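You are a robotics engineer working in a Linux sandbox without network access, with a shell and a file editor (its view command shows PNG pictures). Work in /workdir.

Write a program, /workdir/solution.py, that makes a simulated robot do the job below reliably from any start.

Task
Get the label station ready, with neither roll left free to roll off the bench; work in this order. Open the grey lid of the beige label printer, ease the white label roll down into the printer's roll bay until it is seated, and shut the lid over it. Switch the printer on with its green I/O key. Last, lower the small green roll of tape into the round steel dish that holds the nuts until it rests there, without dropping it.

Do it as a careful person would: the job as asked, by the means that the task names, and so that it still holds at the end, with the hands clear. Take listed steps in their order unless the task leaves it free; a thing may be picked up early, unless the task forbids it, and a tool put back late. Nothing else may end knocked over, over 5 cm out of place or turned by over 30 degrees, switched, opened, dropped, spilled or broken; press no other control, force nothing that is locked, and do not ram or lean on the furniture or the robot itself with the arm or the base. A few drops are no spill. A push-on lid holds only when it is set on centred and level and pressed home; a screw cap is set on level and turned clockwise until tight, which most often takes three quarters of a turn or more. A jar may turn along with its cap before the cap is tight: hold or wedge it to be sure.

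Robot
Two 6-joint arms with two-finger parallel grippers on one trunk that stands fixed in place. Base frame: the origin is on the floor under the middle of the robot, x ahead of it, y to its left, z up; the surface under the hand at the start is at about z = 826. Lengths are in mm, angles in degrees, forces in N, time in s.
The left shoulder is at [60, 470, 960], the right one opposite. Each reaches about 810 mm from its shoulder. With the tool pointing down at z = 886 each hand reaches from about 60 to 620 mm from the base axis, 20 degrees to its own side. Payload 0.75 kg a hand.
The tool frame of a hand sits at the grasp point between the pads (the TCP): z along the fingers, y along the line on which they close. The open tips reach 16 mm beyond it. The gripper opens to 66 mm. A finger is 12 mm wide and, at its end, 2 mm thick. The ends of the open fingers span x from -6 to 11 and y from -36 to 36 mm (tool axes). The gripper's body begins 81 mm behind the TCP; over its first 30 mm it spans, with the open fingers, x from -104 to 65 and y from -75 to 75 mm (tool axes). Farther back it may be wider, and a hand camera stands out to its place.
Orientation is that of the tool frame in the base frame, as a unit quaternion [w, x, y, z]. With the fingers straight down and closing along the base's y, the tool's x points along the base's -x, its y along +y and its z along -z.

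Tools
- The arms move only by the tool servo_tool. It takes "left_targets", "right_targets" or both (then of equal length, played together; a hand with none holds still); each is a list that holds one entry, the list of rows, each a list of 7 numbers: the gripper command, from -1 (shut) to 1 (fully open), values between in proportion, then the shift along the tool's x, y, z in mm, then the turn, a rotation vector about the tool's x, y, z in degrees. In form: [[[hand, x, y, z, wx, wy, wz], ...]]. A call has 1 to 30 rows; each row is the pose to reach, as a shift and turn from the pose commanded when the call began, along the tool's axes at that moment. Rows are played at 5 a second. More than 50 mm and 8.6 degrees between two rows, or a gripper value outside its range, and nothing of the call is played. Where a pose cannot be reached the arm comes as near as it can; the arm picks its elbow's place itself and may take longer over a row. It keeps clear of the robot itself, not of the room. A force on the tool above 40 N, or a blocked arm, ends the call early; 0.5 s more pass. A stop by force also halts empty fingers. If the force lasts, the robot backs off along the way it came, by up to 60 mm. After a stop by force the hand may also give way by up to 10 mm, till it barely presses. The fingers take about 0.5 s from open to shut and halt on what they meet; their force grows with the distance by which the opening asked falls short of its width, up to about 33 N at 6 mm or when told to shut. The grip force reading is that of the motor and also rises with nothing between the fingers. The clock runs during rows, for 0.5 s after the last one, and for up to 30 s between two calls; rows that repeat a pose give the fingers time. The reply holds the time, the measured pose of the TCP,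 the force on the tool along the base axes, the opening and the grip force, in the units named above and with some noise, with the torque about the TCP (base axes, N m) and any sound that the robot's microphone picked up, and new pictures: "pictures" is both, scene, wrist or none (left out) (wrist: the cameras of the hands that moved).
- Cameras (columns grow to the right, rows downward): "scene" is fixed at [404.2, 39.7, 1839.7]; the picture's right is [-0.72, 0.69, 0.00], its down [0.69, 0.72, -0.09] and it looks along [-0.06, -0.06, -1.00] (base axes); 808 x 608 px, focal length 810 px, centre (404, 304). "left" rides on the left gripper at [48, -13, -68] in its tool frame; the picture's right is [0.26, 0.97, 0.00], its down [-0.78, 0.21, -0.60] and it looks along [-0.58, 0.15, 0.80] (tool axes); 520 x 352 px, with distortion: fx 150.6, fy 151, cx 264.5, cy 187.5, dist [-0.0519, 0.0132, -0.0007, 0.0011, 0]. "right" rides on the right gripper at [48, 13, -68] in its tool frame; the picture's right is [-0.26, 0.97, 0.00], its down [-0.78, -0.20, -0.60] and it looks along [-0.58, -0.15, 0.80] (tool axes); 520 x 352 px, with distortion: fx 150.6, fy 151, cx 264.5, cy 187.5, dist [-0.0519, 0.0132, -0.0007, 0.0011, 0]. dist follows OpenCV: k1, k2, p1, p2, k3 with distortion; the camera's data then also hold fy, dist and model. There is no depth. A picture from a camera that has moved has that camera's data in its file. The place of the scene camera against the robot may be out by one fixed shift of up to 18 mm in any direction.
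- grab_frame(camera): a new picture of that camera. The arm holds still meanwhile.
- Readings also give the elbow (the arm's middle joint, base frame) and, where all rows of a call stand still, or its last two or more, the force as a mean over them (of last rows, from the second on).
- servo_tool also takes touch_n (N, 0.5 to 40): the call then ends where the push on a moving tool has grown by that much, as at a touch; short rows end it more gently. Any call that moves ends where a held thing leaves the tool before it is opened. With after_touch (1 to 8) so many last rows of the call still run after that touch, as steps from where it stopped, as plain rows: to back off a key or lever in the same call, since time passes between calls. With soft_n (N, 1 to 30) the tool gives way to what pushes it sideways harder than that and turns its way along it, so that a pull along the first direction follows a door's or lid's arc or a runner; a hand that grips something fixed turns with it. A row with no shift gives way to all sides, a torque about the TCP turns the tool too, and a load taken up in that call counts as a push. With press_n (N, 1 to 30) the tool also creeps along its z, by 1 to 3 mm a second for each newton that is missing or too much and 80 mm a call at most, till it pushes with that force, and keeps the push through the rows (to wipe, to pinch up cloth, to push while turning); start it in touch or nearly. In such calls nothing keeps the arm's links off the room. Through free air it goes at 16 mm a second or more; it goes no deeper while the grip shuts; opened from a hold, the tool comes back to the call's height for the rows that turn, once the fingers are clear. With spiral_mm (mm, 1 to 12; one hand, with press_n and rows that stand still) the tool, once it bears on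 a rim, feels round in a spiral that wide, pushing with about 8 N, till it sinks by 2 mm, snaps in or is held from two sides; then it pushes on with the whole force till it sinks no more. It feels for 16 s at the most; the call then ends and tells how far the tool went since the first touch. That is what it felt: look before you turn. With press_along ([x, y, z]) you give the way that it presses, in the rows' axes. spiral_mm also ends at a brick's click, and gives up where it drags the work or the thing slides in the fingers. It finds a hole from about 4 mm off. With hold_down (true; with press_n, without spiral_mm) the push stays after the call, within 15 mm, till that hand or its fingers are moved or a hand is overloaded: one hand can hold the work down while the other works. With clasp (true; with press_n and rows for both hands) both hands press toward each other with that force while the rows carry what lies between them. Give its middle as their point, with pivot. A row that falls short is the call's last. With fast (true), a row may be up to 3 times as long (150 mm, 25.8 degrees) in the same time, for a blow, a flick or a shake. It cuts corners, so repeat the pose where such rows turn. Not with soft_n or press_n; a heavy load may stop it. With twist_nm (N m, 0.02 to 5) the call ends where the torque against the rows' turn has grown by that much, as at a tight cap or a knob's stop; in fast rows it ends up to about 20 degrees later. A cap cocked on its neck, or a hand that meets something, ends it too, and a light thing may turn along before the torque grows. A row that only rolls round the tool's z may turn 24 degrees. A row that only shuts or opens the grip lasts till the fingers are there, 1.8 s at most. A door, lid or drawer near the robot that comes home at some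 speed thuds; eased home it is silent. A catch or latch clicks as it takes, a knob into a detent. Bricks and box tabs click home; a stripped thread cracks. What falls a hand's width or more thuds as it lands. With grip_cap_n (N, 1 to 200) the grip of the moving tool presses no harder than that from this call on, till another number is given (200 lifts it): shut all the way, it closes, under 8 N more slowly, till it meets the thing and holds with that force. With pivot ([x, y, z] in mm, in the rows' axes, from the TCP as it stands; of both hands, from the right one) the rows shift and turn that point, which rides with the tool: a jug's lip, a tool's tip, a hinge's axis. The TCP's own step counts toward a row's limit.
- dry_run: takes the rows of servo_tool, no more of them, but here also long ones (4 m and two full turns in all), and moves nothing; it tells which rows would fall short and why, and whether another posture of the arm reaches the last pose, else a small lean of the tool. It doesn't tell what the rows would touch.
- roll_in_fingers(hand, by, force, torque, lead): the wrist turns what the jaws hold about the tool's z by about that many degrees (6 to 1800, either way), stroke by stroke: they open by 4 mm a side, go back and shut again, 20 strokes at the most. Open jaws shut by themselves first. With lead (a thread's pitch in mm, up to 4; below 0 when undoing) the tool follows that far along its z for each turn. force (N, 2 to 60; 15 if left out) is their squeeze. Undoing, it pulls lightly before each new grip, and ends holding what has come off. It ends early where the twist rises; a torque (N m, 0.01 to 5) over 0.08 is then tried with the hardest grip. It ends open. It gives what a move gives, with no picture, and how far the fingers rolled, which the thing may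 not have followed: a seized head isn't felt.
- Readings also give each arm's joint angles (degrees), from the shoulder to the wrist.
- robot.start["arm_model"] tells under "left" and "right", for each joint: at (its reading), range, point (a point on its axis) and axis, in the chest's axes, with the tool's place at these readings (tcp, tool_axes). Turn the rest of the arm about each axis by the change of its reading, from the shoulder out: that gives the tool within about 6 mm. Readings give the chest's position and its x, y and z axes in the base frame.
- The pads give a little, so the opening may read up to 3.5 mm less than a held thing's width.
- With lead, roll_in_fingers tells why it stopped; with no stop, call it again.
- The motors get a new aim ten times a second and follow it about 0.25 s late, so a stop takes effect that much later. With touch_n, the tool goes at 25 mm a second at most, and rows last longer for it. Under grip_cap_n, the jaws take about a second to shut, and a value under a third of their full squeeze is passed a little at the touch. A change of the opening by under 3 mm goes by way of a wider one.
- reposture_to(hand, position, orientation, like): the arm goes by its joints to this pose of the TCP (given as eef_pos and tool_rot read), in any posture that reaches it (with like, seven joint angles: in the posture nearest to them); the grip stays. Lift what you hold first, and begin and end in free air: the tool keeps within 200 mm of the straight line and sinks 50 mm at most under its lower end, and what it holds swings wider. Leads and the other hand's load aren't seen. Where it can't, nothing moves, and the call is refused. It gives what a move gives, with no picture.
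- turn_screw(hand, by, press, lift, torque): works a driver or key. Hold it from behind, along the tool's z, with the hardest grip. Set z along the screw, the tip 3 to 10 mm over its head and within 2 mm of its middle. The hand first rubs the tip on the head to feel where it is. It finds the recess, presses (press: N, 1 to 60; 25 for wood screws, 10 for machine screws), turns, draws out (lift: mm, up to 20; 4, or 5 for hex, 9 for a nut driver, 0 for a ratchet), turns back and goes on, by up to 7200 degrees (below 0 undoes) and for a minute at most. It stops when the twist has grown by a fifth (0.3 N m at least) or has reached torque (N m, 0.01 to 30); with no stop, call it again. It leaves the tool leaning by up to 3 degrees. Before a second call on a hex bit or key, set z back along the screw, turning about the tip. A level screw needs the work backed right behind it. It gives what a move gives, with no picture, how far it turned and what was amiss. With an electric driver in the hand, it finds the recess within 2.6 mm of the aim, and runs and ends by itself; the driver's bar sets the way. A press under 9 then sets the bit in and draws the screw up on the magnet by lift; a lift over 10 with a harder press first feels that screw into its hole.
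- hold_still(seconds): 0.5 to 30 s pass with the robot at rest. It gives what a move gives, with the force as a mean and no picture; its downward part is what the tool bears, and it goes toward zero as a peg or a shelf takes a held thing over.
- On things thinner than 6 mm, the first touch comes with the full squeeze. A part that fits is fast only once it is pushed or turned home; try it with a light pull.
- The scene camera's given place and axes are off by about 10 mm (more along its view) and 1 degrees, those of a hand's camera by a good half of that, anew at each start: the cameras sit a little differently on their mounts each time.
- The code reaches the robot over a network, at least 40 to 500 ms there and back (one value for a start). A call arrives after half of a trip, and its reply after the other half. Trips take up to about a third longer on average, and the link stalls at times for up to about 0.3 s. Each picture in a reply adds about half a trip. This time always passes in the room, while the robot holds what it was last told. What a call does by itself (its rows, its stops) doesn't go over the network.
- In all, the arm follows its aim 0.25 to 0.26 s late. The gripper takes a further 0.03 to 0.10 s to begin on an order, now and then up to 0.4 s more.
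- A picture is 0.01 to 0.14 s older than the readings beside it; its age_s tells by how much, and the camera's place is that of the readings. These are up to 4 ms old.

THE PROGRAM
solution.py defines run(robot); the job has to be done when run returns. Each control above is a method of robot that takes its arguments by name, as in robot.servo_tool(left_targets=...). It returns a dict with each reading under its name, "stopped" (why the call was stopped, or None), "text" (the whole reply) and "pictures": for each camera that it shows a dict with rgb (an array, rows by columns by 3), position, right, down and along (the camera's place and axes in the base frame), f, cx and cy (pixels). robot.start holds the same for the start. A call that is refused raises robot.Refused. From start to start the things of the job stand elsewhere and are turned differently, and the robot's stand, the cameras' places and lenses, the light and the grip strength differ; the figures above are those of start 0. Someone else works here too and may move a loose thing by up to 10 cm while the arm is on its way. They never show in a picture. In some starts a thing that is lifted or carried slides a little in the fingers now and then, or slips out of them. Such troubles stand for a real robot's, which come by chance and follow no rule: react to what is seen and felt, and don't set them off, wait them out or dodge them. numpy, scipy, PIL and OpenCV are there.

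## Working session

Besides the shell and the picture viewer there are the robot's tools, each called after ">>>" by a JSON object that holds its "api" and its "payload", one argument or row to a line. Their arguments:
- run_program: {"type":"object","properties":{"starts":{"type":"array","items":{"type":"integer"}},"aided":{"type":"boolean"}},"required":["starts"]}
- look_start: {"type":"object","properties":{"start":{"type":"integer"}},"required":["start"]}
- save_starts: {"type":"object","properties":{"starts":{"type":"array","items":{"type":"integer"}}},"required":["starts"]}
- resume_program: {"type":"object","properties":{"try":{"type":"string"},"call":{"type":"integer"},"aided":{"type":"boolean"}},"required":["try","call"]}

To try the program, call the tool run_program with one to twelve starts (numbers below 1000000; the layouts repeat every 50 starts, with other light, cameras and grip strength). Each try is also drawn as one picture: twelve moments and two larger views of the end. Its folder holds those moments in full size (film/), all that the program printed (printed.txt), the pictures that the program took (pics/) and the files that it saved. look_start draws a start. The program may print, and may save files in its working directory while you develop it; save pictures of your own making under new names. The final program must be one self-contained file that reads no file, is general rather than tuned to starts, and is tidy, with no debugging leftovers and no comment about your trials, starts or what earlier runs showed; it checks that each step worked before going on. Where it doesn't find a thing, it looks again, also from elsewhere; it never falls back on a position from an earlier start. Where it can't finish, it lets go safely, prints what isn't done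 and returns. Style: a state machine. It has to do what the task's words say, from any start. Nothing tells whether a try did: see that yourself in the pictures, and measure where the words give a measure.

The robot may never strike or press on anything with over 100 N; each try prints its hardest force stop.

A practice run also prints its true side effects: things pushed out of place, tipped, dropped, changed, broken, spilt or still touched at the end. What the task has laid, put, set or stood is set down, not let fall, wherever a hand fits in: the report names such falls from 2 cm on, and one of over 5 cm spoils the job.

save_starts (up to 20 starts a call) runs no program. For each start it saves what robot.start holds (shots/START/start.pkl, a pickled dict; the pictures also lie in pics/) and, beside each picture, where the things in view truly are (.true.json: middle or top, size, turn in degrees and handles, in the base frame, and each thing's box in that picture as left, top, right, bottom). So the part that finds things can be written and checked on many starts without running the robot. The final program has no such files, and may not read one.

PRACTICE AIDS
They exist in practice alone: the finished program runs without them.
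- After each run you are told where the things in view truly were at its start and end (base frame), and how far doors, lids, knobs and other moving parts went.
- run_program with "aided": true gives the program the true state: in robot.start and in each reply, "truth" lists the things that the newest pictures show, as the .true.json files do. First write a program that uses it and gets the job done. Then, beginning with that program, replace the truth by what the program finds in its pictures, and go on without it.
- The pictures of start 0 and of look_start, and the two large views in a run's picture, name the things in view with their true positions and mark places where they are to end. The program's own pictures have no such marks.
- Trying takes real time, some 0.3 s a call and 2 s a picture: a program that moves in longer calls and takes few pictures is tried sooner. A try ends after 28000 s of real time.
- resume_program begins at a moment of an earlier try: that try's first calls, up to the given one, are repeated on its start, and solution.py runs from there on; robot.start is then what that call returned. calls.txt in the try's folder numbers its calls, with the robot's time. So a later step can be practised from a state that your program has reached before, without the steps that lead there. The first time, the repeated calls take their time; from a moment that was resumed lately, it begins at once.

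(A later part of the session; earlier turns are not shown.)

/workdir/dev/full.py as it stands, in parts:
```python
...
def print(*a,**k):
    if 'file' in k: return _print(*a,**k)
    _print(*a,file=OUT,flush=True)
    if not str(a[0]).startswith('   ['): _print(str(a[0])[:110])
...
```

>>> {"api": "run_program", "payload": {
  "starts": [5000,5001,5004,5009,5013,5017,5021,5024,5030,5037,5040,5046]
}}

```text
start 5000: the program ran to its end; ended at 396 s after 162 calls; force stops 0; side effects: none; picture: runs/057_start5000/film.png
truly, at the start (base frame, mm): printer lid middle [507.0, 45.0, 928.0], turned to -0.0 degrees (shut 0.0, open 105.0); label roll middle [345.0, -96.0, 864.0], turned -116.0 degrees; printer power key middle [405.0, 85.0, 901.0], slid to -0.0 (shut 0.0, open 2.0); insulating tape middle [364.0, -301.0, 835.0], turned 36.0 degrees; parts dish top [540.0, -160.0, 840.0], turned -90.0 degrees; print key middle [405.0, 5.0, 901.0], slid to -0.0 (shut 0.0, open 2.0); nut middle [510.0, -172.0, 844.0], turned 25.0 degrees; nut middle [532.0, -130.0, 844.0], turned -21.0 degrees; nut middle [538.0, -163.0, 844.0], turned 2.0 degrees; nut middle [544.0, -191.0, 844.0], turned -90.0 degrees; steel parts dish middle [540.0, -160.0, 847.0], turned -90.0 degrees; nut middle [566.0, -176.0, 844.0], turned -67.0 degrees; label printer middle [467.0, 45.0, 864.0], turned -90.0 degrees; nut middle [570.0, -149.0, 844.0], turned -44.0 degrees
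truly, at the end (base frame, mm): printer lid middle [507.0, 45.0, 928.0], turned to -0.0 degrees (shut 0.0, open 105.0); printer's roll bay top [508.0, 45.0, 838.0], turned -90.0 degrees; printer power key middle [405.0, 85.0, 901.0], slid to -0.0 (shut 0.0, open 2.0); insulating tape middle [543.0, -159.0, 857.0], turned 33.0 degrees; parts dish top [540.0, -160.0, 840.0], turned -90.0 degrees; scale power key middle [372.0, -610.0, 869.0], slid to -0.0 (shut 0.0, open 2.0); tare key middle [372.0, -650.0, 869.0], slid to -0.0 (shut 0.0, open 2.0); parts scale middle [475.0, -535.0, 863.0], turned -90.0 degrees
truly, parts that move: printer lid turns from 0 (shut) to 105 (open) degrees: -0 at the start, -0 to 93 on the way, -0 at the end; printer power key slides from 0 (shut) to 2 (open) mm: -0 at the start, -0 to 0.9 on the way, -0 at the end; print key slides from 0 (shut) to 2 (open) mm: -0 at the start, -0 to -0 on the way, -0 at the end; scale power key slides from 0 (shut) to 2 (open) mm: -0 at the start, -0 to -0 on the way, -0 at the end; tare key slides from 0 (shut) to 2 (open) mm: -0 at the start, -0 to -0 on the way, -0 at the end; left bench drawer slides from 0 (shut) to 360 (open) mm: 0 at the start, 0 to 0 on the way, 0 at the end; scanner trigger slides from 0 (shut) to 4 (open) mm: -0 at the start, -0 to -0 on the way, -0 at the end; right bench drawer slides from 0 (shut) to 360 (open) mm: 0 at the start, 0 to 0 on the way, 0 at the end
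The label station is ready.

start 5001: the program ran to its end; ended at 339 s after 142 calls; force stops 0; side effects: none; picture: runs/057_start5001/film.png
truly, at the start (base frame, mm): printer lid middle [407.0, 145.0, 928.0], turned to -0.0 degrees (shut 0.0, open 105.0); label roll middle [237.0, -71.0, 864.0], turned -94.0 degrees; printer power key middle [305.0, 185.0, 901.0], slid to -0.0 (shut 0.0, open 2.0); insulating tape middle [298.0, -167.0, 835.0], turned -158.0 degrees; parts dish top [440.0, -60.0, 840.0], turned -90.0 degrees; print key middle [305.0, 105.0, 901.0], slid to -0.0 (shut 0.0, open 2.0); label printer middle [367.0, 145.0, 864.0], turned -90.0 degrees; nut middle [410.0, -72.0, 844.0], turned 25.0 degrees; nut middle [438.0, -63.0, 844.0], turned 2.0 degrees; nut middle [444.0, -91.0, 844.0], turned -90.0 degrees; nut middle [432.0, -30.0, 844.0], turned -21.0 degrees; steel parts dish middle [440.0, -60.0, 847.0], turned -90.0 degrees; nut middle [466.0, -76.0, 844.0], turned -67.0 degrees; nut middle [470.0, -49.0, 844.0], turned -44.0 degrees; barcode scanner middle [588.0, 10.0, 922.0], turned -90.0 degrees; label printer plug middle [535.0, 313.0, 906.0], turned 0.0 degrees
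truly, at the end (base frame, mm): printer lid middle [407.0, 145.0, 928.0], turned to -0.0 degrees (shut 0.0, open 105.0); printer power key middle [305.0, 185.0, 901.0], slid to -0.0 (shut 0.0, open 2.0); insulating tape middle [443.0, -59.0, 857.0], turned -160.0 degrees; parts dish top [440.0, -60.0, 840.0], turned -90.0 degrees; scale power key middle [272.0, -510.0, 869.0], slid to -0.0 (shut 0.0, open 2.0); tare key middle [272.0, -550.0, 869.0], slid to -0.0 (shut 0.0, open 2.0); parts scale middle [375.0, -435.0, 863.0], turned -90.0 degrees; label printer plug middle [535.0, 313.0, 906.0], turned 0.0 degrees
truly, parts that move: printer lid turns from 0 (shut) to 105 (open) degrees: -0 at the start, -0 to 93.5 on the way, -0 at the end; printer power key slides from 0 (shut) to 2 (open) mm: -0 at the start, -0 to 1.5 on the way, -0 at the end; print key slides from 0 (shut) to 2 (open) mm: -0 at the start, -0 to -0 on the way, -0 at the end; scale power key slides from 0 (shut) to 2 (open) mm: -0 at the start, -0 to -0 on the way, -0 at the end; tare key slides from 0 (shut) to 2 (open) mm: -0 at the start, -0 to -0 on the way, -0 at the end; come key slides from 0 (shut) to 2 (open) mm: -0 at the start, -0 to -0 on the way, -0 at the end; down key slides from 0 (shut) to 2 (open) mm: -0 at the start, -0 to -0 on the way, -0 at the end; scanner trigger slides from 0 (shut) to 4 (open) mm: -0 at the start, -0 to -0 on the way, -0 at the end
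The label station is ready.

start 5004: the program ran to its end; ended at 386 s after 151 calls; force stops 0; side effects: none; picture: runs/057_start5004/film.png
truly, at the start (base frame, mm): printer lid middle [407.0, 145.0, 928.0], turned to -0.0 degrees (shut 0.0, open 105.0); label roll middle [259.0, -82.0, 864.0], turned -16.0 degrees; printer power key middle [305.0, 185.0, 901.0], slid to -0.0 (shut 0.0, open 2.0); insulating tape middle [241.0, -190.0, 835.0], turned -90.0 degrees; parts dish top [440.0, -60.0, 840.0], turned -90.0 degrees; print key middle [305.0, 105.0, 901.0], slid to -0.0 (shut 0.0, open 2.0); scale power key middle [272.0, -510.0, 869.0], slid to -0.0 (shut 0.0, open 2.0); tare key middle [272.0, -550.0, 869.0], slid to -0.0 (shut 0.0, open 2.0); parts scale middle [375.0, -435.0, 863.0], turned -90.0 degrees; label printer middle [367.0, 145.0, 864.0], turned -90.0 degrees; nut middle [432.0, -30.0, 844.0], turned -21.0 degrees; nut middle [410.0, -72.0, 844.0], turned 25.0 degrees; nut middle [438.0, -63.0, 844.0], turned 2.0 degrees; label printer plug middle [535.0, 313.0, 906.0], turned 0.0 degrees; steel parts dish middle [440.0, -60.0, 847.0], turned -90.0 degrees; barcode scanner middle [588.0, 10.0, 922.0], turned -90.0 degrees
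truly, at the end (base frame, mm): printer lid middle [407.0, 145.0, 928.0], turned to -0.0 degrees (shut 0.0, open 105.0); printer power key middle [305.0, 185.0, 901.0], slid to -0.0 (shut 0.0, open 2.0); insulating tape middle [442.0, -56.0, 857.0], turned -73.0 degrees; parts dish top [440.0, -60.0, 840.0], turned -90.0 degrees; scale power key middle [272.0, -510.0, 869.0], slid to -0.0 (shut 0.0, open 2.0); tare key middle [272.0, -550.0, 869.0], slid to -0.0 (shut 0.0, open 2.0); parts scale middle [375.0, -435.0, 863.0], turned -90.0 degrees; label printer plug middle [535.0, 313.0, 906.0], turned 0.0 degrees
truly, parts that move: printer lid turns from 0 (shut) to 105 (open) degrees: -0 at the start, -0 to 93.5 on the way, -0 at the end; printer power key slides from 0 (shut) to 2 (open) mm: -0 at the start, -0 to 0.6 on the way, -0 at the end; print key slides from 0 (shut) to 2 (open) mm: -0 at the start, -0 to -0 on the way, -0 at the end; scale power key slides from 0 (shut) to 2 (open) mm: -0 at the start, -0 to -0 on the way, -0 at the end; tare key slides from 0 (shut) to 2 (open) mm: -0 at the start, -0 to -0 on the way, -0 at the end; scanner trigger slides from 0 (shut) to 4 (open) mm: -0 at the start, -0 to -0 on the way, -0 at the end; left bench drawer slides from 0 (shut) to 360 (open) mm: 0 at the start, 0 to 0 on the way, 0 at the end; right bench drawer slides from 0 (shut) to 360 (open) mm: 0 at the start, 0 to 0 on the way, 0 at the end
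The label station is ready.

start 5009: the program ran to its end; ended at 399 s after 178 calls; force stops 0; side effects: none; picture: runs/057_start5009/film.png
truly, at the start (base frame, mm): printer lid middle [457.0, 45.0, 928.0], turned to -0.0 degrees (shut 0.0, open 105.0); label roll middle [354.0, -152.0, 864.0], turned 15.0 degrees; printer power key middle [355.0, 85.0, 901.0], slid to -0.0 (shut 0.0, open 2.0); insulating tape middle [328.0, -307.0, 835.0], turned -130.0 degrees; parts dish top [490.0, -160.0, 840.0], turned -90.0 degrees; print key middle [355.0, 5.0, 901.0], slid to -0.0 (shut 0.0, open 2.0); nut middle [460.0, -172.0, 844.0], turned 25.0 degrees; nut middle [488.0, -163.0, 844.0], turned 2.0 degrees; nut middle [494.0, -191.0, 844.0], turned -90.0 degrees; nut middle [482.0, -130.0, 844.0], turned -21.0 degrees; steel parts dish middle [490.0, -160.0, 847.0], turned -90.0 degrees; nut middle [516.0, -176.0, 844.0], turned -67.0 degrees; nut middle [520.0, -149.0, 844.0], turned -44.0 degrees; label printer middle [417.0, 45.0, 864.0], turned -90.0 degrees; barcode scanner middle [638.0, -90.0, 922.0], turned -90.0 degrees
truly, at the end (base frame, mm): printer lid middle [457.0, 45.0, 928.0], turned to -0.0 degrees (shut 0.0, open 105.0); printer's roll bay top [458.0, 45.0, 838.0], turned -90.0 degrees; printer power key middle [355.0, 85.0, 901.0], slid to -0.0 (shut 0.0, open 2.0); insulating tape middle [491.0, -161.0, 857.0], turned -128.0 degrees; parts dish top [490.0, -160.0, 840.0], turned -90.0 degrees; scale power key middle [322.0, -610.0, 869.0], slid to -0.0 (shut 0.0, open 2.0); tare key middle [322.0, -650.0, 869.0], slid to -0.0 (shut 0.0, open 2.0); parts scale middle [425.0, -535.0, 863.0], turned -90.0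 degrees
truly, parts that move: printer lid turns from 0 (shut) to 105 (open) degrees: -0 at the start, -0 to 93.4 on the way, -0 at the end; printer power key slides from 0 (shut) to 2 (open) mm: -0 at the start, -0 to 1.5 on the way, -0 at the end; print key slides from 0 (shut) to 2 (open) mm: -0 at the start, -0 to -0 on the way, -0 at the end; scale power key slides from 0 (shut) to 2 (open) mm: -0 at the start, -0 to -0 on the way, -0 at the end; tare key slides from 0 (shut) to 2 (open) mm: -0 at the start, -0 to -0 on the way, -0 at the end; scanner trigger slides from 0 (shut) to 4 (open) mm: -0 at the start, -0 to -0 on the way, -0 at the end; left bench drawer slides from 0 (shut) to 360 (open) mm: 0 at the start, 0 to 0 on the way, 0 at the end
A thing is not where it was; looking again.
The label station is ready.

start 5013: the program ran to its end; ended at 353 s after 144 calls; force stops 0; side effects: none; picture: runs/057_start5013/film.png
truly, at the start (base frame, mm): printer lid middle [407.0, 145.0, 928.0], turned to -0.0 degrees (shut 0.0, open 105.0); label roll middle [276.0, -38.0, 864.0], turned -36.0 degrees; printer power key middle [305.0, 185.0, 901.0], slid to -0.0 (shut 0.0, open 2.0); insulating tape middle [320.0, -205.0, 835.0], turned 70.0 degrees; parts dish top [440.0, -60.0, 840.0], turned -90.0 degrees; print key middle [305.0, 105.0, 901.0], slid to -0.0 (shut 0.0, open 2.0); label printer middle [367.0, 145.0, 864.0], turned -90.0 degrees; nut middle [410.0, -72.0, 844.0], turned 25.0 degrees; nut middle [438.0, -63.0, 844.0], turned 2.0 degrees; nut middle [444.0, -91.0, 844.0], turned -90.0 degrees; label printer plug middle [535.0, 313.0, 906.0], turned 0.0 degrees; nut middle [432.0, -30.0, 844.0], turned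 -21.0 degrees; steel parts dish middle [440.0, -60.0, 847.0], turned -90.0 degrees; nut middle [466.0, -76.0, 844.0], turned -67.0 degrees; nut middle [470.0, -49.0, 844.0], turned -44.0 degrees; label printer cord middle [509.0, 237.0, 836.0]
truly, at the end (base frame, mm): printer lid middle [407.0, 145.0, 928.0], turned to -0.0 degrees (shut 0.0, open 105.0); printer power key middle [305.0, 185.0, 901.0], slid to -0.0 (shut 0.0, open 2.0); insulating tape middle [441.0, -59.0, 857.0], turned 80.0 degrees; parts dish top [440.0, -60.0, 840.0], turned -90.0 degrees; scale power key middle [272.0, -510.0, 869.0], slid to -0.0 (shut 0.0, open 2.0); tare key middle [272.0, -550.0, 869.0], slid to -0.0 (shut 0.0, open 2.0); parts scale middle [375.0, -435.0, 863.0], turned -90.0 degrees; label printer plug middle [535.0, 313.0, 906.0], turned 0.0 degrees
truly, parts that move: printer lid turns from 0 (shut) to 105 (open) degrees: -0 at the start, -0 to 94.5 on the way, -0 at the end; printer power key slides from 0 (shut) to 2 (open) mm: -0 at the start, -0 to 0.7 on the way, -0 at the end; print key slides from 0 (shut) to 2 (open) mm: -0 at the start, -0 to -0 on the way, -0 at the end; scale power key slides from 0 (shut) to 2 (open) mm: -0 at the start, -0 to -0 on the way, -0 at the end; tare key slides from 0 (shut) to 2 (open) mm: -0 at the start, -0 to -0 on the way, -0 at the end; come key slides from 0 (shut) to 2 (open) mm: -0 at the start, -0 to -0 on the way, -0 at the end; down key slides from 0 (shut) to 2 (open) mm: -0 at the start, -0 to -0 on the way, -0 at the end; scanner trigger slides from 0 (shut) to 4 (open) mm: -0 at the start, -0 to -0 on the way, -0 at the end
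The label station is ready.

start 5017: the program ran to its end; ended at 401 s after 176 calls; force stops 0; side effects: none; picture: runs/057_start5017/film.png
truly, at the start (base frame, mm): printer lid middle [407.0, 95.0, 928.0], turned to -0.0 degrees (shut 0.0, open 105.0); label roll middle [236.0, -65.0, 864.0], turned -84.0 degrees; printer power key middle [305.0, 135.0, 901.0], slid to -0.0 (shut 0.0, open 2.0); insulating tape middle [261.0, -179.0, 835.0], turned 167.0 degrees; parts dish top [440.0, -110.0, 840.0], turned -90.0 degrees; print key middle [305.0, 55.0, 901.0], slid to -0.0 (shut 0.0, open 2.0); label printer middle [367.0, 95.0, 864.0], turned -90.0 degrees; nut middle [410.0, -122.0, 844.0], turned 25.0 degrees; nut middle [438.0, -113.0, 844.0], turned 2.0 degrees; nut middle [432.0, -80.0, 844.0], turned -21.0 degrees; nut middle [444.0, -141.0, 844.0], turned -90.0 degrees; steel parts dish middle [440.0, -110.0, 847.0], turned -90.0 degrees; nut middle [466.0, -126.0, 844.0], turned -67.0 degrees; nut middle [470.0, -99.0, 844.0], turned -44.0 degrees; label printer plug middle [535.0, 263.0, 906.0], turned 0.0 degrees; barcode scanner middle [588.0, -40.0, 922.0], turned -90.0 degrees
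truly, at the end (base frame, mm): printer lid middle [407.0, 95.0, 928.0], turned to -0.0 degrees (shut 0.0, open 105.0); printer's roll bay top [408.0, 95.0, 838.0], turned -90.0 degrees; printer power key middle [305.0, 135.0, 901.0], slid to -0.0 (shut 0.0, open 2.0); insulating tape middle [443.0, -109.0, 857.0], turned 167.0 degrees; parts dish top [440.0, -110.0, 840.0], turned -90.0 degrees; scale power key middle [272.0, -560.0, 869.0], slid to -0.0 (shut 0.0, open 2.0); tare key middle [272.0, -600.0, 869.0], slid to -0.0 (shut 0.0, open 2.0); parts scale middle [375.0, -485.0, 863.0], turned -90.0 degrees
truly, parts that move: printer lid turns from 0 (shut) to 105 (open) degrees: -0 at the start, -0 to 93.2 on the way, -0 at the end; printer power key slides from 0 (shut) to 2 (open) mm: -0 at the start, -0 to 0.7 on the way, -0 at the end; print key slides from 0 (shut) to 2 (open) mm: -0 at the start, -0 to -0 on the way, -0 at the end; scale power key slides from 0 (shut) to 2 (open) mm: -0 at the start, -0 to -0 on the way, -0 at the end; tare key slides from 0 (shut) to 2 (open) mm: -0 at the start, -0 to -0 on the way, -0 at the end; scanner trigger slides from 0 (shut) to 4 (open) mm: -0 at the start, -0 to -0 on the way, -0 at the end; left bench drawer slides from 0 (shut) to 360 (open) mm: 0 at the start, 0 to 0 on the way, 0 at the end
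The label station is ready.

start 5021: the program ran to its end; ended at 411 s after 172 calls; force stops 0; side effects: none; picture: runs/057_start5021/film.png
truly, at the start (base frame, mm): printer lid middle [407.0, 145.0, 928.0], turned to -0.0 degrees (shut 0.0, open 105.0); label roll middle [245.0, -66.0, 864.0], turned -168.0 degrees; printer power key middle [305.0, 185.0, 901.0], slid to -0.0 (shut 0.0, open 2.0); insulating tape middle [268.0, -205.0, 835.0], turned 39.0 degrees; parts dish top [440.0, -60.0, 840.0], turned -90.0 degrees; print key middle [305.0, 105.0, 901.0], slid to -0.0 (shut 0.0, open 2.0); label printer middle [367.0, 145.0, 864.0], turned -90.0 degrees; nut middle [410.0, -72.0, 844.0], turned 25.0 degrees; nut middle [438.0, -63.0, 844.0], turned 2.0 degrees; nut middle [444.0, -91.0, 844.0], turned -90.0 degrees; label printer plug middle [535.0, 313.0, 906.0], turned 0.0 degrees; nut middle [432.0, -30.0, 844.0], turned -21.0 degrees; steel parts dish middle [440.0, -60.0, 847.0], turned -90.0 degrees; nut middle [466.0, -76.0, 844.0], turned -67.0 degrees; nut middle [470.0, -49.0, 844.0], turned -44.0 degrees; label printer cord middle [509.0, 237.0, 836.0]
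truly, at the end (base frame, mm): printer lid middle [407.0, 145.0, 928.0], turned to -0.0 degrees (shut 0.0, open 105.0); printer power key middle [305.0, 185.0, 901.0], slid to -0.0 (shut 0.0, open 2.0); insulating tape middle [443.0, -59.0, 857.0], turned 59.0 degrees; parts dish top [440.0, -60.0, 840.0], turned -90.0 degrees; scale power key middle [272.0, -510.0, 869.0], slid to -0.0 (shut 0.0, open 2.0); tare key middle [272.0, -550.0, 869.0], slid to -0.0 (shut 0.0, open 2.0); parts scale middle [375.0, -435.0, 863.0], turned -90.0 degrees; label printer plug middle [535.0, 313.0, 906.0], turned 0.0 degrees
truly, parts that move: printer lid turns from 0 (shut) to 105 (open) degrees: -0 at the start, -0 to 94.3 on the way, -0 at the end; printer power key slides from 0 (shut) to 2 (open) mm: -0 at the start, -0 to 1.5 on the way, -0 at the end; print key slides from 0 (shut) to 2 (open) mm: -0 at the start, -0 to -0 on the way, -0 at the end; scale power key slides from 0 (shut) to 2 (open) mm: -0 at the start, -0 to -0 on the way, -0 at the end; tare key slides from 0 (shut) to 2 (open) mm: -0 at the start, -0 to -0 on the way, -0 at the end; come key slides from 0 (shut) to 2 (open) mm: -0 at the start, -0 to -0 on the way, -0 at the end; scanner trigger slides from 0 (shut) to 4 (open) mm: -0 at the start, -0 to -0 on the way, -0 at the end; left bench drawer slides from 0 (shut) to 360 (open) mm: 0 at the start, 0 to 0 on the way, 0 at the end
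The label station is ready.

start 5024: the program ran to its end; ended at 371 s after 166 calls; force stops 0; side effects: none; picture: runs/057_start5024/film.png
truly, at the start (base frame, mm): printer lid middle [457.0, 145.0, 928.0], turned to -0.0 degrees (shut 0.0, open 105.0); label roll middle [347.0, -154.0, 864.0], turned -179.0 degrees; printer power key middle [355.0, 185.0, 901.0], slid to -0.0 (shut 0.0, open 2.0); insulating tape middle [507.0, -194.0, 835.0], turned 144.0 degrees; parts dish top [490.0, -60.0, 840.0], turned -90.0 degrees; print key middle [355.0, 105.0, 901.0], slid to -0.0 (shut 0.0, open 2.0); label printer middle [417.0, 145.0, 864.0], turned -90.0 degrees; nut middle [460.0, -72.0, 844.0], turned 25.0 degrees; nut middle [488.0, -63.0, 844.0], turned 2.0 degrees; nut middle [482.0, -30.0, 844.0], turned -21.0 degrees; nut middle [494.0, -91.0, 844.0], turned -90.0 degrees; steel parts dish middle [490.0, -60.0, 847.0], turned -90.0 degrees; nut middle [516.0, -76.0, 844.0], turned -67.0 degrees; nut middle [520.0, -49.0, 844.0], turned -44.0 degrees; barcode scanner middle [638.0, 10.0, 922.0], turned -90.0 degrees
truly, at the end (base frame, mm): printer lid middle [457.0, 145.0, 928.0], turned to -0.0 degrees (shut 0.0, open 105.0); printer power key middle [355.0, 185.0, 901.0], slid to -0.0 (shut 0.0, open 2.0); insulating tape middle [493.0, -59.0, 857.0], turned 144.0 degrees; parts dish top [490.0, -60.0, 840.0], turned -90.0 degrees; scale power key middle [322.0, -510.0, 869.0], slid to -0.0 (shut 0.0, open 2.0); tare key middle [322.0, -550.0, 869.0], slid to -0.0 (shut 0.0, open 2.0); parts scale middle [425.0, -435.0, 863.0], turned -90.0 degrees
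truly, parts that move: printer lid turns from 0 (shut) to 105 (open) degrees: -0 at the start, -0 to 96.5 on the way, -0 at the end; printer power key slides from 0 (shut) to 2 (open) mm: -0 at the start, -0 to 0.8 on the way, -0 at the end; print key slides from 0 (shut) to 2 (open) mm: -0 at the start, -0 to -0 on the way, -0 at the end; scale power key slides from 0 (shut) to 2 (open) mm: -0 at the start, -0 to -0 on the way, -0 at the end; tare key slides from 0 (shut) to 2 (open) mm: -0 at the start, -0 to -0 on the way, -0 at the end; scanner trigger slides from 0 (shut) to 4 (open) mm: -0 at the start, -0 to -0 on the way, -0 at the end; left bench drawer slides from 0 (shut) to 360 (open) mm: 0 at the start, 0 to 0 on the way, 0 at the end
The label station is ready.

start 5030: the program ran to its end; ended at 315 s after 135 calls; force stops 0; side effects: none; picture: runs/057_start5030/film.png
truly, at the start (base frame, mm): printer lid middle [457.0, 145.0, 928.0], turned to -0.0 degrees (shut 0.0, open 105.0); label roll middle [344.0, -148.0, 864.0], turned -60.0 degrees; printer power key middle [355.0, 185.0, 901.0], slid to -0.0 (shut 0.0, open 2.0); insulating tape middle [536.0, -215.0, 835.0], turned 129.0 degrees; parts dish top [490.0, -60.0, 840.0], turned -90.0 degrees; print key middle [355.0, 105.0, 901.0], slid to -0.0 (shut 0.0, open 2.0); label printer middle [417.0, 145.0, 864.0], turned -90.0 degrees; nut middle [460.0, -72.0, 844.0], turned 25.0 degrees; nut middle [488.0, -63.0, 844.0], turned 2.0 degrees; nut middle [494.0, -91.0, 844.0], turned -90.0 degrees; nut middle [482.0, -30.0, 844.0], turned -21.0 degrees; steel parts dish middle [490.0, -60.0, 847.0], turned -90.0 degrees; nut middle [516.0, -76.0, 844.0], turned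 -67.0 degrees; nut middle [520.0, -49.0, 844.0], turned -44.0 degrees
truly, at the end (base frame, mm): printer lid middle [457.0, 145.0, 928.0], turned to -0.0 degrees (shut 0.0, open 105.0); printer power key middle [355.0, 185.0, 901.0], slid to -0.0 (shut 0.0, open 2.0); insulating tape middle [493.0, -58.0, 857.0], turned 126.0 degrees; parts dish top [490.0, -60.0, 840.0], turned -90.0 degrees; scale power key middle [322.0, -510.0, 869.0], slid to -0.0 (shut 0.0, open 2.0); tare key middle [322.0, -550.0, 869.0], slid to -0.0 (shut 0.0, open 2.0); parts scale middle [425.0, -435.0, 863.0], turned -90.0 degrees
truly, parts that move: printer lid turns from 0 (shut) to 105 (open) degrees: -0 at the start, -0 to 93.1 on the way, -0 at the end; printer power key slides from 0 (shut) to 2 (open) mm: -0 at the start, -0 to 1.2 on the way, -0 at the end; print key slides from 0 (shut) to 2 (open) mm: -0 at the start, -0 to -0 on the way, -0 at the end; scale power key slides from 0 (shut) to 2 (open) mm: -0 at the start, -0 to -0 on the way, -0 at the end; tare key slides from 0 (shut) to 2 (open) mm: -0 at the start, -0 to -0 on the way, -0 at the end; scanner trigger slides from 0 (shut) to 4 (open) mm: -0 at the start, -0 to -0 on the way, -0 at the end; left bench drawer slides from 0 (shut) to 360 (open) mm: 0 at the start, 0 to 0 on the way, 0 at the end
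The label station is ready.

start 5037: the program ran to its end; ended at 358 s after 149 calls; force stops 0; side effects: none; picture: runs/057_start5037/film.png
truly, at the start (base frame, mm): printer lid middle [457.0, 145.0, 928.0], turned to -0.0 degrees (shut 0.0, open 105.0); label roll middle [303.0, -173.0, 864.0], turned 122.0 degrees; printer power key middle [355.0, 185.0, 901.0], slid to -0.0 (shut 0.0, open 2.0); insulating tape middle [474.0, -222.0, 835.0], turned -173.0 degrees; parts dish top [490.0, -60.0, 840.0], turned -90.0 degrees; print key middle [355.0, 105.0, 901.0], slid to -0.0 (shut 0.0, open 2.0); label printer middle [417.0, 145.0, 864.0], turned -90.0 degrees; nut middle [460.0, -72.0, 844.0], turned 25.0 degrees; nut middle [488.0, -63.0, 844.0], turned 2.0 degrees; nut middle [494.0, -91.0, 844.0], turned -90.0 degrees; nut middle [482.0, -30.0, 844.0], turned -21.0 degrees; steel parts dish middle [490.0, -60.0, 847.0], turned -90.0 degrees; nut middle [516.0, -76.0, 844.0], turned -67.0 degrees; nut middle [520.0, -49.0, 844.0], turned -44.0 degrees; barcode scanner middle [638.0, 10.0, 922.0], turned -90.0 degrees
truly, at the end (base frame, mm): printer lid middle [457.0, 145.0, 928.0], turned to -0.0 degrees (shut 0.0, open 105.0); printer power key middle [355.0, 185.0, 901.0], slid to -0.0 (shut 0.0, open 2.0); insulating tape middle [493.0, -58.0, 857.0], turned -146.0 degrees; parts dish top [490.0, -60.0, 840.0], turned -90.0 degrees; scale power key middle [322.0, -510.0, 869.0], slid to -0.0 (shut 0.0, open 2.0); tare key middle [322.0, -550.0, 869.0], slid to -0.0 (shut 0.0, open 2.0); parts scale middle [425.0, -435.0, 863.0], turned -90.0 degrees
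truly, parts that move: printer lid turns from 0 (shut) to 105 (open) degrees: -0 at the start, -0 to 93.7 on the way, -0 at the end; printer power key slides from 0 (shut) to 2 (open) mm: -0 at the start, -0 to 1.5 on the way, -0 at the end; print key slides from 0 (shut) to 2 (open) mm: -0 at the start, -0 to -0 on the way, -0 at the end; scale power key slides from 0 (shut) to 2 (open) mm: -0 at the start, -0 to -0 on the way, -0 at the end; tare key slides from 0 (shut) to 2 (open) mm: -0 at the start, -0 to -0 on the way, -0 at the end; scanner trigger slides from 0 (shut) to 4 (open) mm: -0 at the start, -0 to -0 on the way, -0 at the end; left bench drawer slides from 0 (shut) to 360 (open) mm: 0 at the start, 0 to 0 on the way, 0 at the end
The label station is ready.

start 5040: the program ran to its end; ended at 324 s after 145 calls; force stops 0; side effects: none; picture: runs/057_start5040/film.png
truly, at the start (base frame, mm): printer lid middle [457.0, 95.0, 928.0], turned to -0.0 degrees (shut 0.0, open 105.0); label roll middle [316.0, -70.0, 864.0], turned -52.0 degrees; printer power key middle [355.0, 135.0, 901.0], slid to -0.0 (shut 0.0, open 2.0); insulating tape middle [462.0, -255.0, 835.0], turned -22.0 degrees; parts dish top [490.0, -110.0, 840.0], turned -90.0 degrees; print key middle [355.0, 55.0, 901.0], slid to -0.0 (shut 0.0, open 2.0); nut middle [460.0, -122.0, 844.0], turned 25.0 degrees; nut middle [482.0, -80.0, 844.0], turned -21.0 degrees; nut middle [488.0, -113.0, 844.0], turned 2.0 degrees; nut middle [494.0, -141.0, 844.0], turned -90.0 degrees; steel parts dish middle [490.0, -110.0, 847.0], turned -90.0 degrees; nut middle [516.0, -126.0, 844.0], turned -67.0 degrees; label printer middle [417.0, 95.0, 864.0],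 turned -90.0 degrees; nut middle [520.0, -99.0, 844.0], turned -44.0 degrees; label printer plug middle [585.0, 263.0, 906.0], turned 0.0 degrees
truly, at the end (base frame, mm): printer lid middle [457.0, 95.0, 928.0], turned to -0.0 degrees (shut 0.0, open 105.0); printer's roll bay top [458.0, 95.0, 838.0], turned -90.0 degrees; printer power key middle [355.0, 135.0, 901.0], slid to -0.0 (shut 0.0, open 2.0); insulating tape middle [492.0, -109.0, 857.0], turned -8.0 degrees; parts dish top [490.0, -110.0, 840.0], turned -90.0 degrees; scale power key middle [322.0, -560.0, 869.0], slid to -0.0 (shut 0.0, open 2.0); tare key middle [322.0, -600.0, 869.0], slid to -0.0 (shut 0.0, open 2.0); parts scale middle [425.0, -485.0, 863.0], turned -90.0 degrees
truly, parts that move: printer lid turns from 0 (shut) to 105 (open) degrees: -0 at the start, -0 to 94.2 on the way, -0 at the end; printer power key slides from 0 (shut) to 2 (open) mm: -0 at the start, -0 to 0.8 on the way, -0 at the end; print key slides from 0 (shut) to 2 (open) mm: -0 at the start, -0 to -0 on the way, -0 at the end; scale power key slides from 0 (shut) to 2 (open) mm: -0 at the start, -0 to -0 on the way, -0 at the end; tare key slides from 0 (shut) to 2 (open) mm: -0 at the start, -0 to -0 on the way, -0 at the end; scanner trigger slides from 0 (shut) to 4 (open) mm: -0 at the start, -0 to -0 on the way, -0 at the end; left bench drawer slides from 0 (shut) to 360 (open) mm: 0 at the start, 0 to 0 on the way, 0 at the end
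The label station is ready.

start 5046: the program ran to its end; ended at 403 s after 178 calls; force stops 0; side effects: none; picture: runs/057_start5046/film.png
truly, at the start (base frame, mm): printer lid middle [457.0, 95.0, 928.0], turned to -0.0 degrees (shut 0.0, open 105.0); label roll middle [344.0, -100.0, 864.0], turned 109.0 degrees; printer power key middle [355.0, 135.0, 901.0], slid to -0.0 (shut 0.0, open 2.0); insulating tape middle [298.0, -231.0, 835.0], turned -2.0 degrees; parts dish top [490.0, -110.0, 840.0], turned -90.0 degrees; print key middle [355.0, 55.0, 901.0], slid to -0.0 (shut 0.0, open 2.0); label printer middle [417.0, 95.0, 864.0], turned -90.0 degrees; nut middle [460.0, -122.0, 844.0], turned 25.0 degrees; nut middle [482.0, -80.0, 844.0], turned -21.0 degrees; nut middle [488.0, -113.0, 844.0], turned 2.0 degrees; steel parts dish middle [490.0, -110.0, 847.0], turned -90.0 degrees; nut middle [494.0, -141.0, 844.0], turned -90.0 degrees; nut middle [516.0, -126.0, 844.0], turned -67.0 degrees; nut middle [520.0, -99.0, 844.0], turned -44.0 degrees; label printer plug middle [585.0, 263.0, 906.0], turned 0.0 degrees; barcode scanner middle [638.0, -40.0, 922.0], turned -90.0 degrees
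truly, at the end (base frame, mm): printer lid middle [457.0, 95.0, 928.0], turned to -0.0 degrees (shut 0.0, open 105.0); printer's roll bay top [458.0, 95.0, 838.0], turned -90.0 degrees; printer power key middle [355.0, 135.0, 901.0], slid to -0.0 (shut 0.0, open 2.0); insulating tape middle [492.0, -110.0, 857.0], turned -3.0 degrees; parts dish top [490.0, -110.0, 840.0], turned -90.0 degrees; scale power key middle [322.0, -560.0, 869.0], slid to -0.0 (shut 0.0, open 2.0); tare key middle [322.0, -600.0, 869.0], slid to -0.0 (shut 0.0, open 2.0); parts scale middle [425.0, -485.0, 863.0], turned -90.0 degrees
truly, parts that move: printer lid turns from 0 (shut) to 105 (open) degrees: -0 at the start, -0 to 94.6 on the way, -0 at the end; printer power key slides from 0 (shut) to 2 (open) mm: -0 at the start, -0 to 0.7 on the way, -0 at the end; print key slides from 0 (shut) to 2 (open) mm: -0 at the start, -0 to -0 on the way, -0 at the end; scale power key slides from 0 (shut) to 2 (open) mm: -0 at the start, -0 to -0 on the way, -0 at the end; tare key slides from 0 (shut) to 2 (open) mm: -0 at the start, -0 to -0 on the way, -0 at the end; scanner trigger slides from 0 (shut) to 4 (open) mm: -0 at the start, -0 to -0 on the way, -0 at the end; left bench drawer slides from 0 (shut) to 360 (open) mm: 0 at the start, 0 to 0 on the way, 0 at the end
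The label station is ready.
```

```bash
cd /workdir && python dev/ends.py 057
```

```text
(no output)
```

View /workdir/dev/c.jpg

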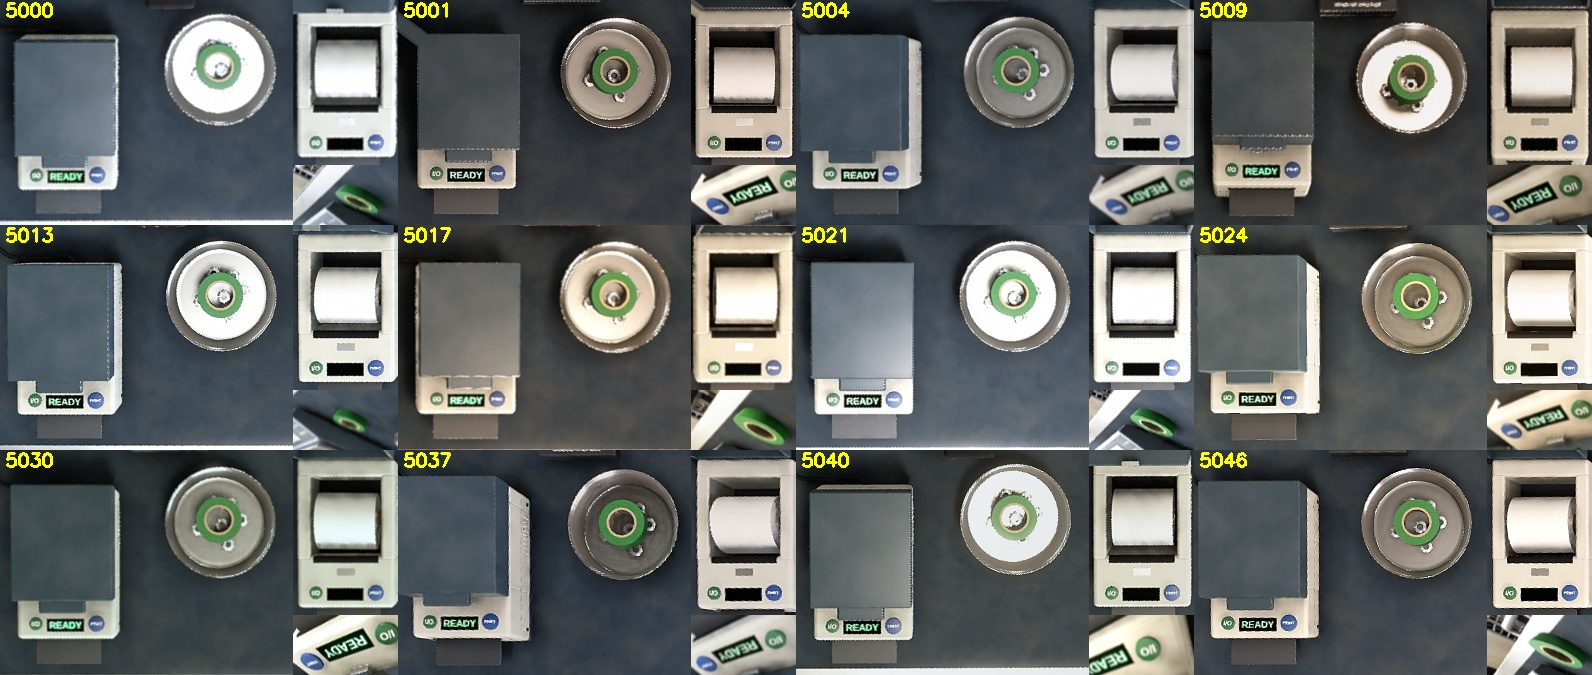

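```bash
cd /workdir && cmp solution.py dev/final_f.py && cmp solution.py runs/057_start5046/solution.py && echo "same file as tested" && python -c "import solution; print(callable(solution.run))" && grep -nE "open\(|truth|pickle|imread|imwrite|TODO|debug" solution.py; grep -n "print(" solution.py; cat runs/057_*/printed.txt | sort | uniq -c
```

```text
same file as tested
True
1571:                print(f"{state.__name__}: {trouble}")
1641:        print("The label station is ready.")
1701:                print("A thing is not where it was; looking again.")
1817:        print("The label roll is not seated.")
1926:        print("Not done: " + "; ".join(STEPS[self.done:]) + ".")
      1 A thing is not where it was; looking again.
     12 The label station is ready.
```

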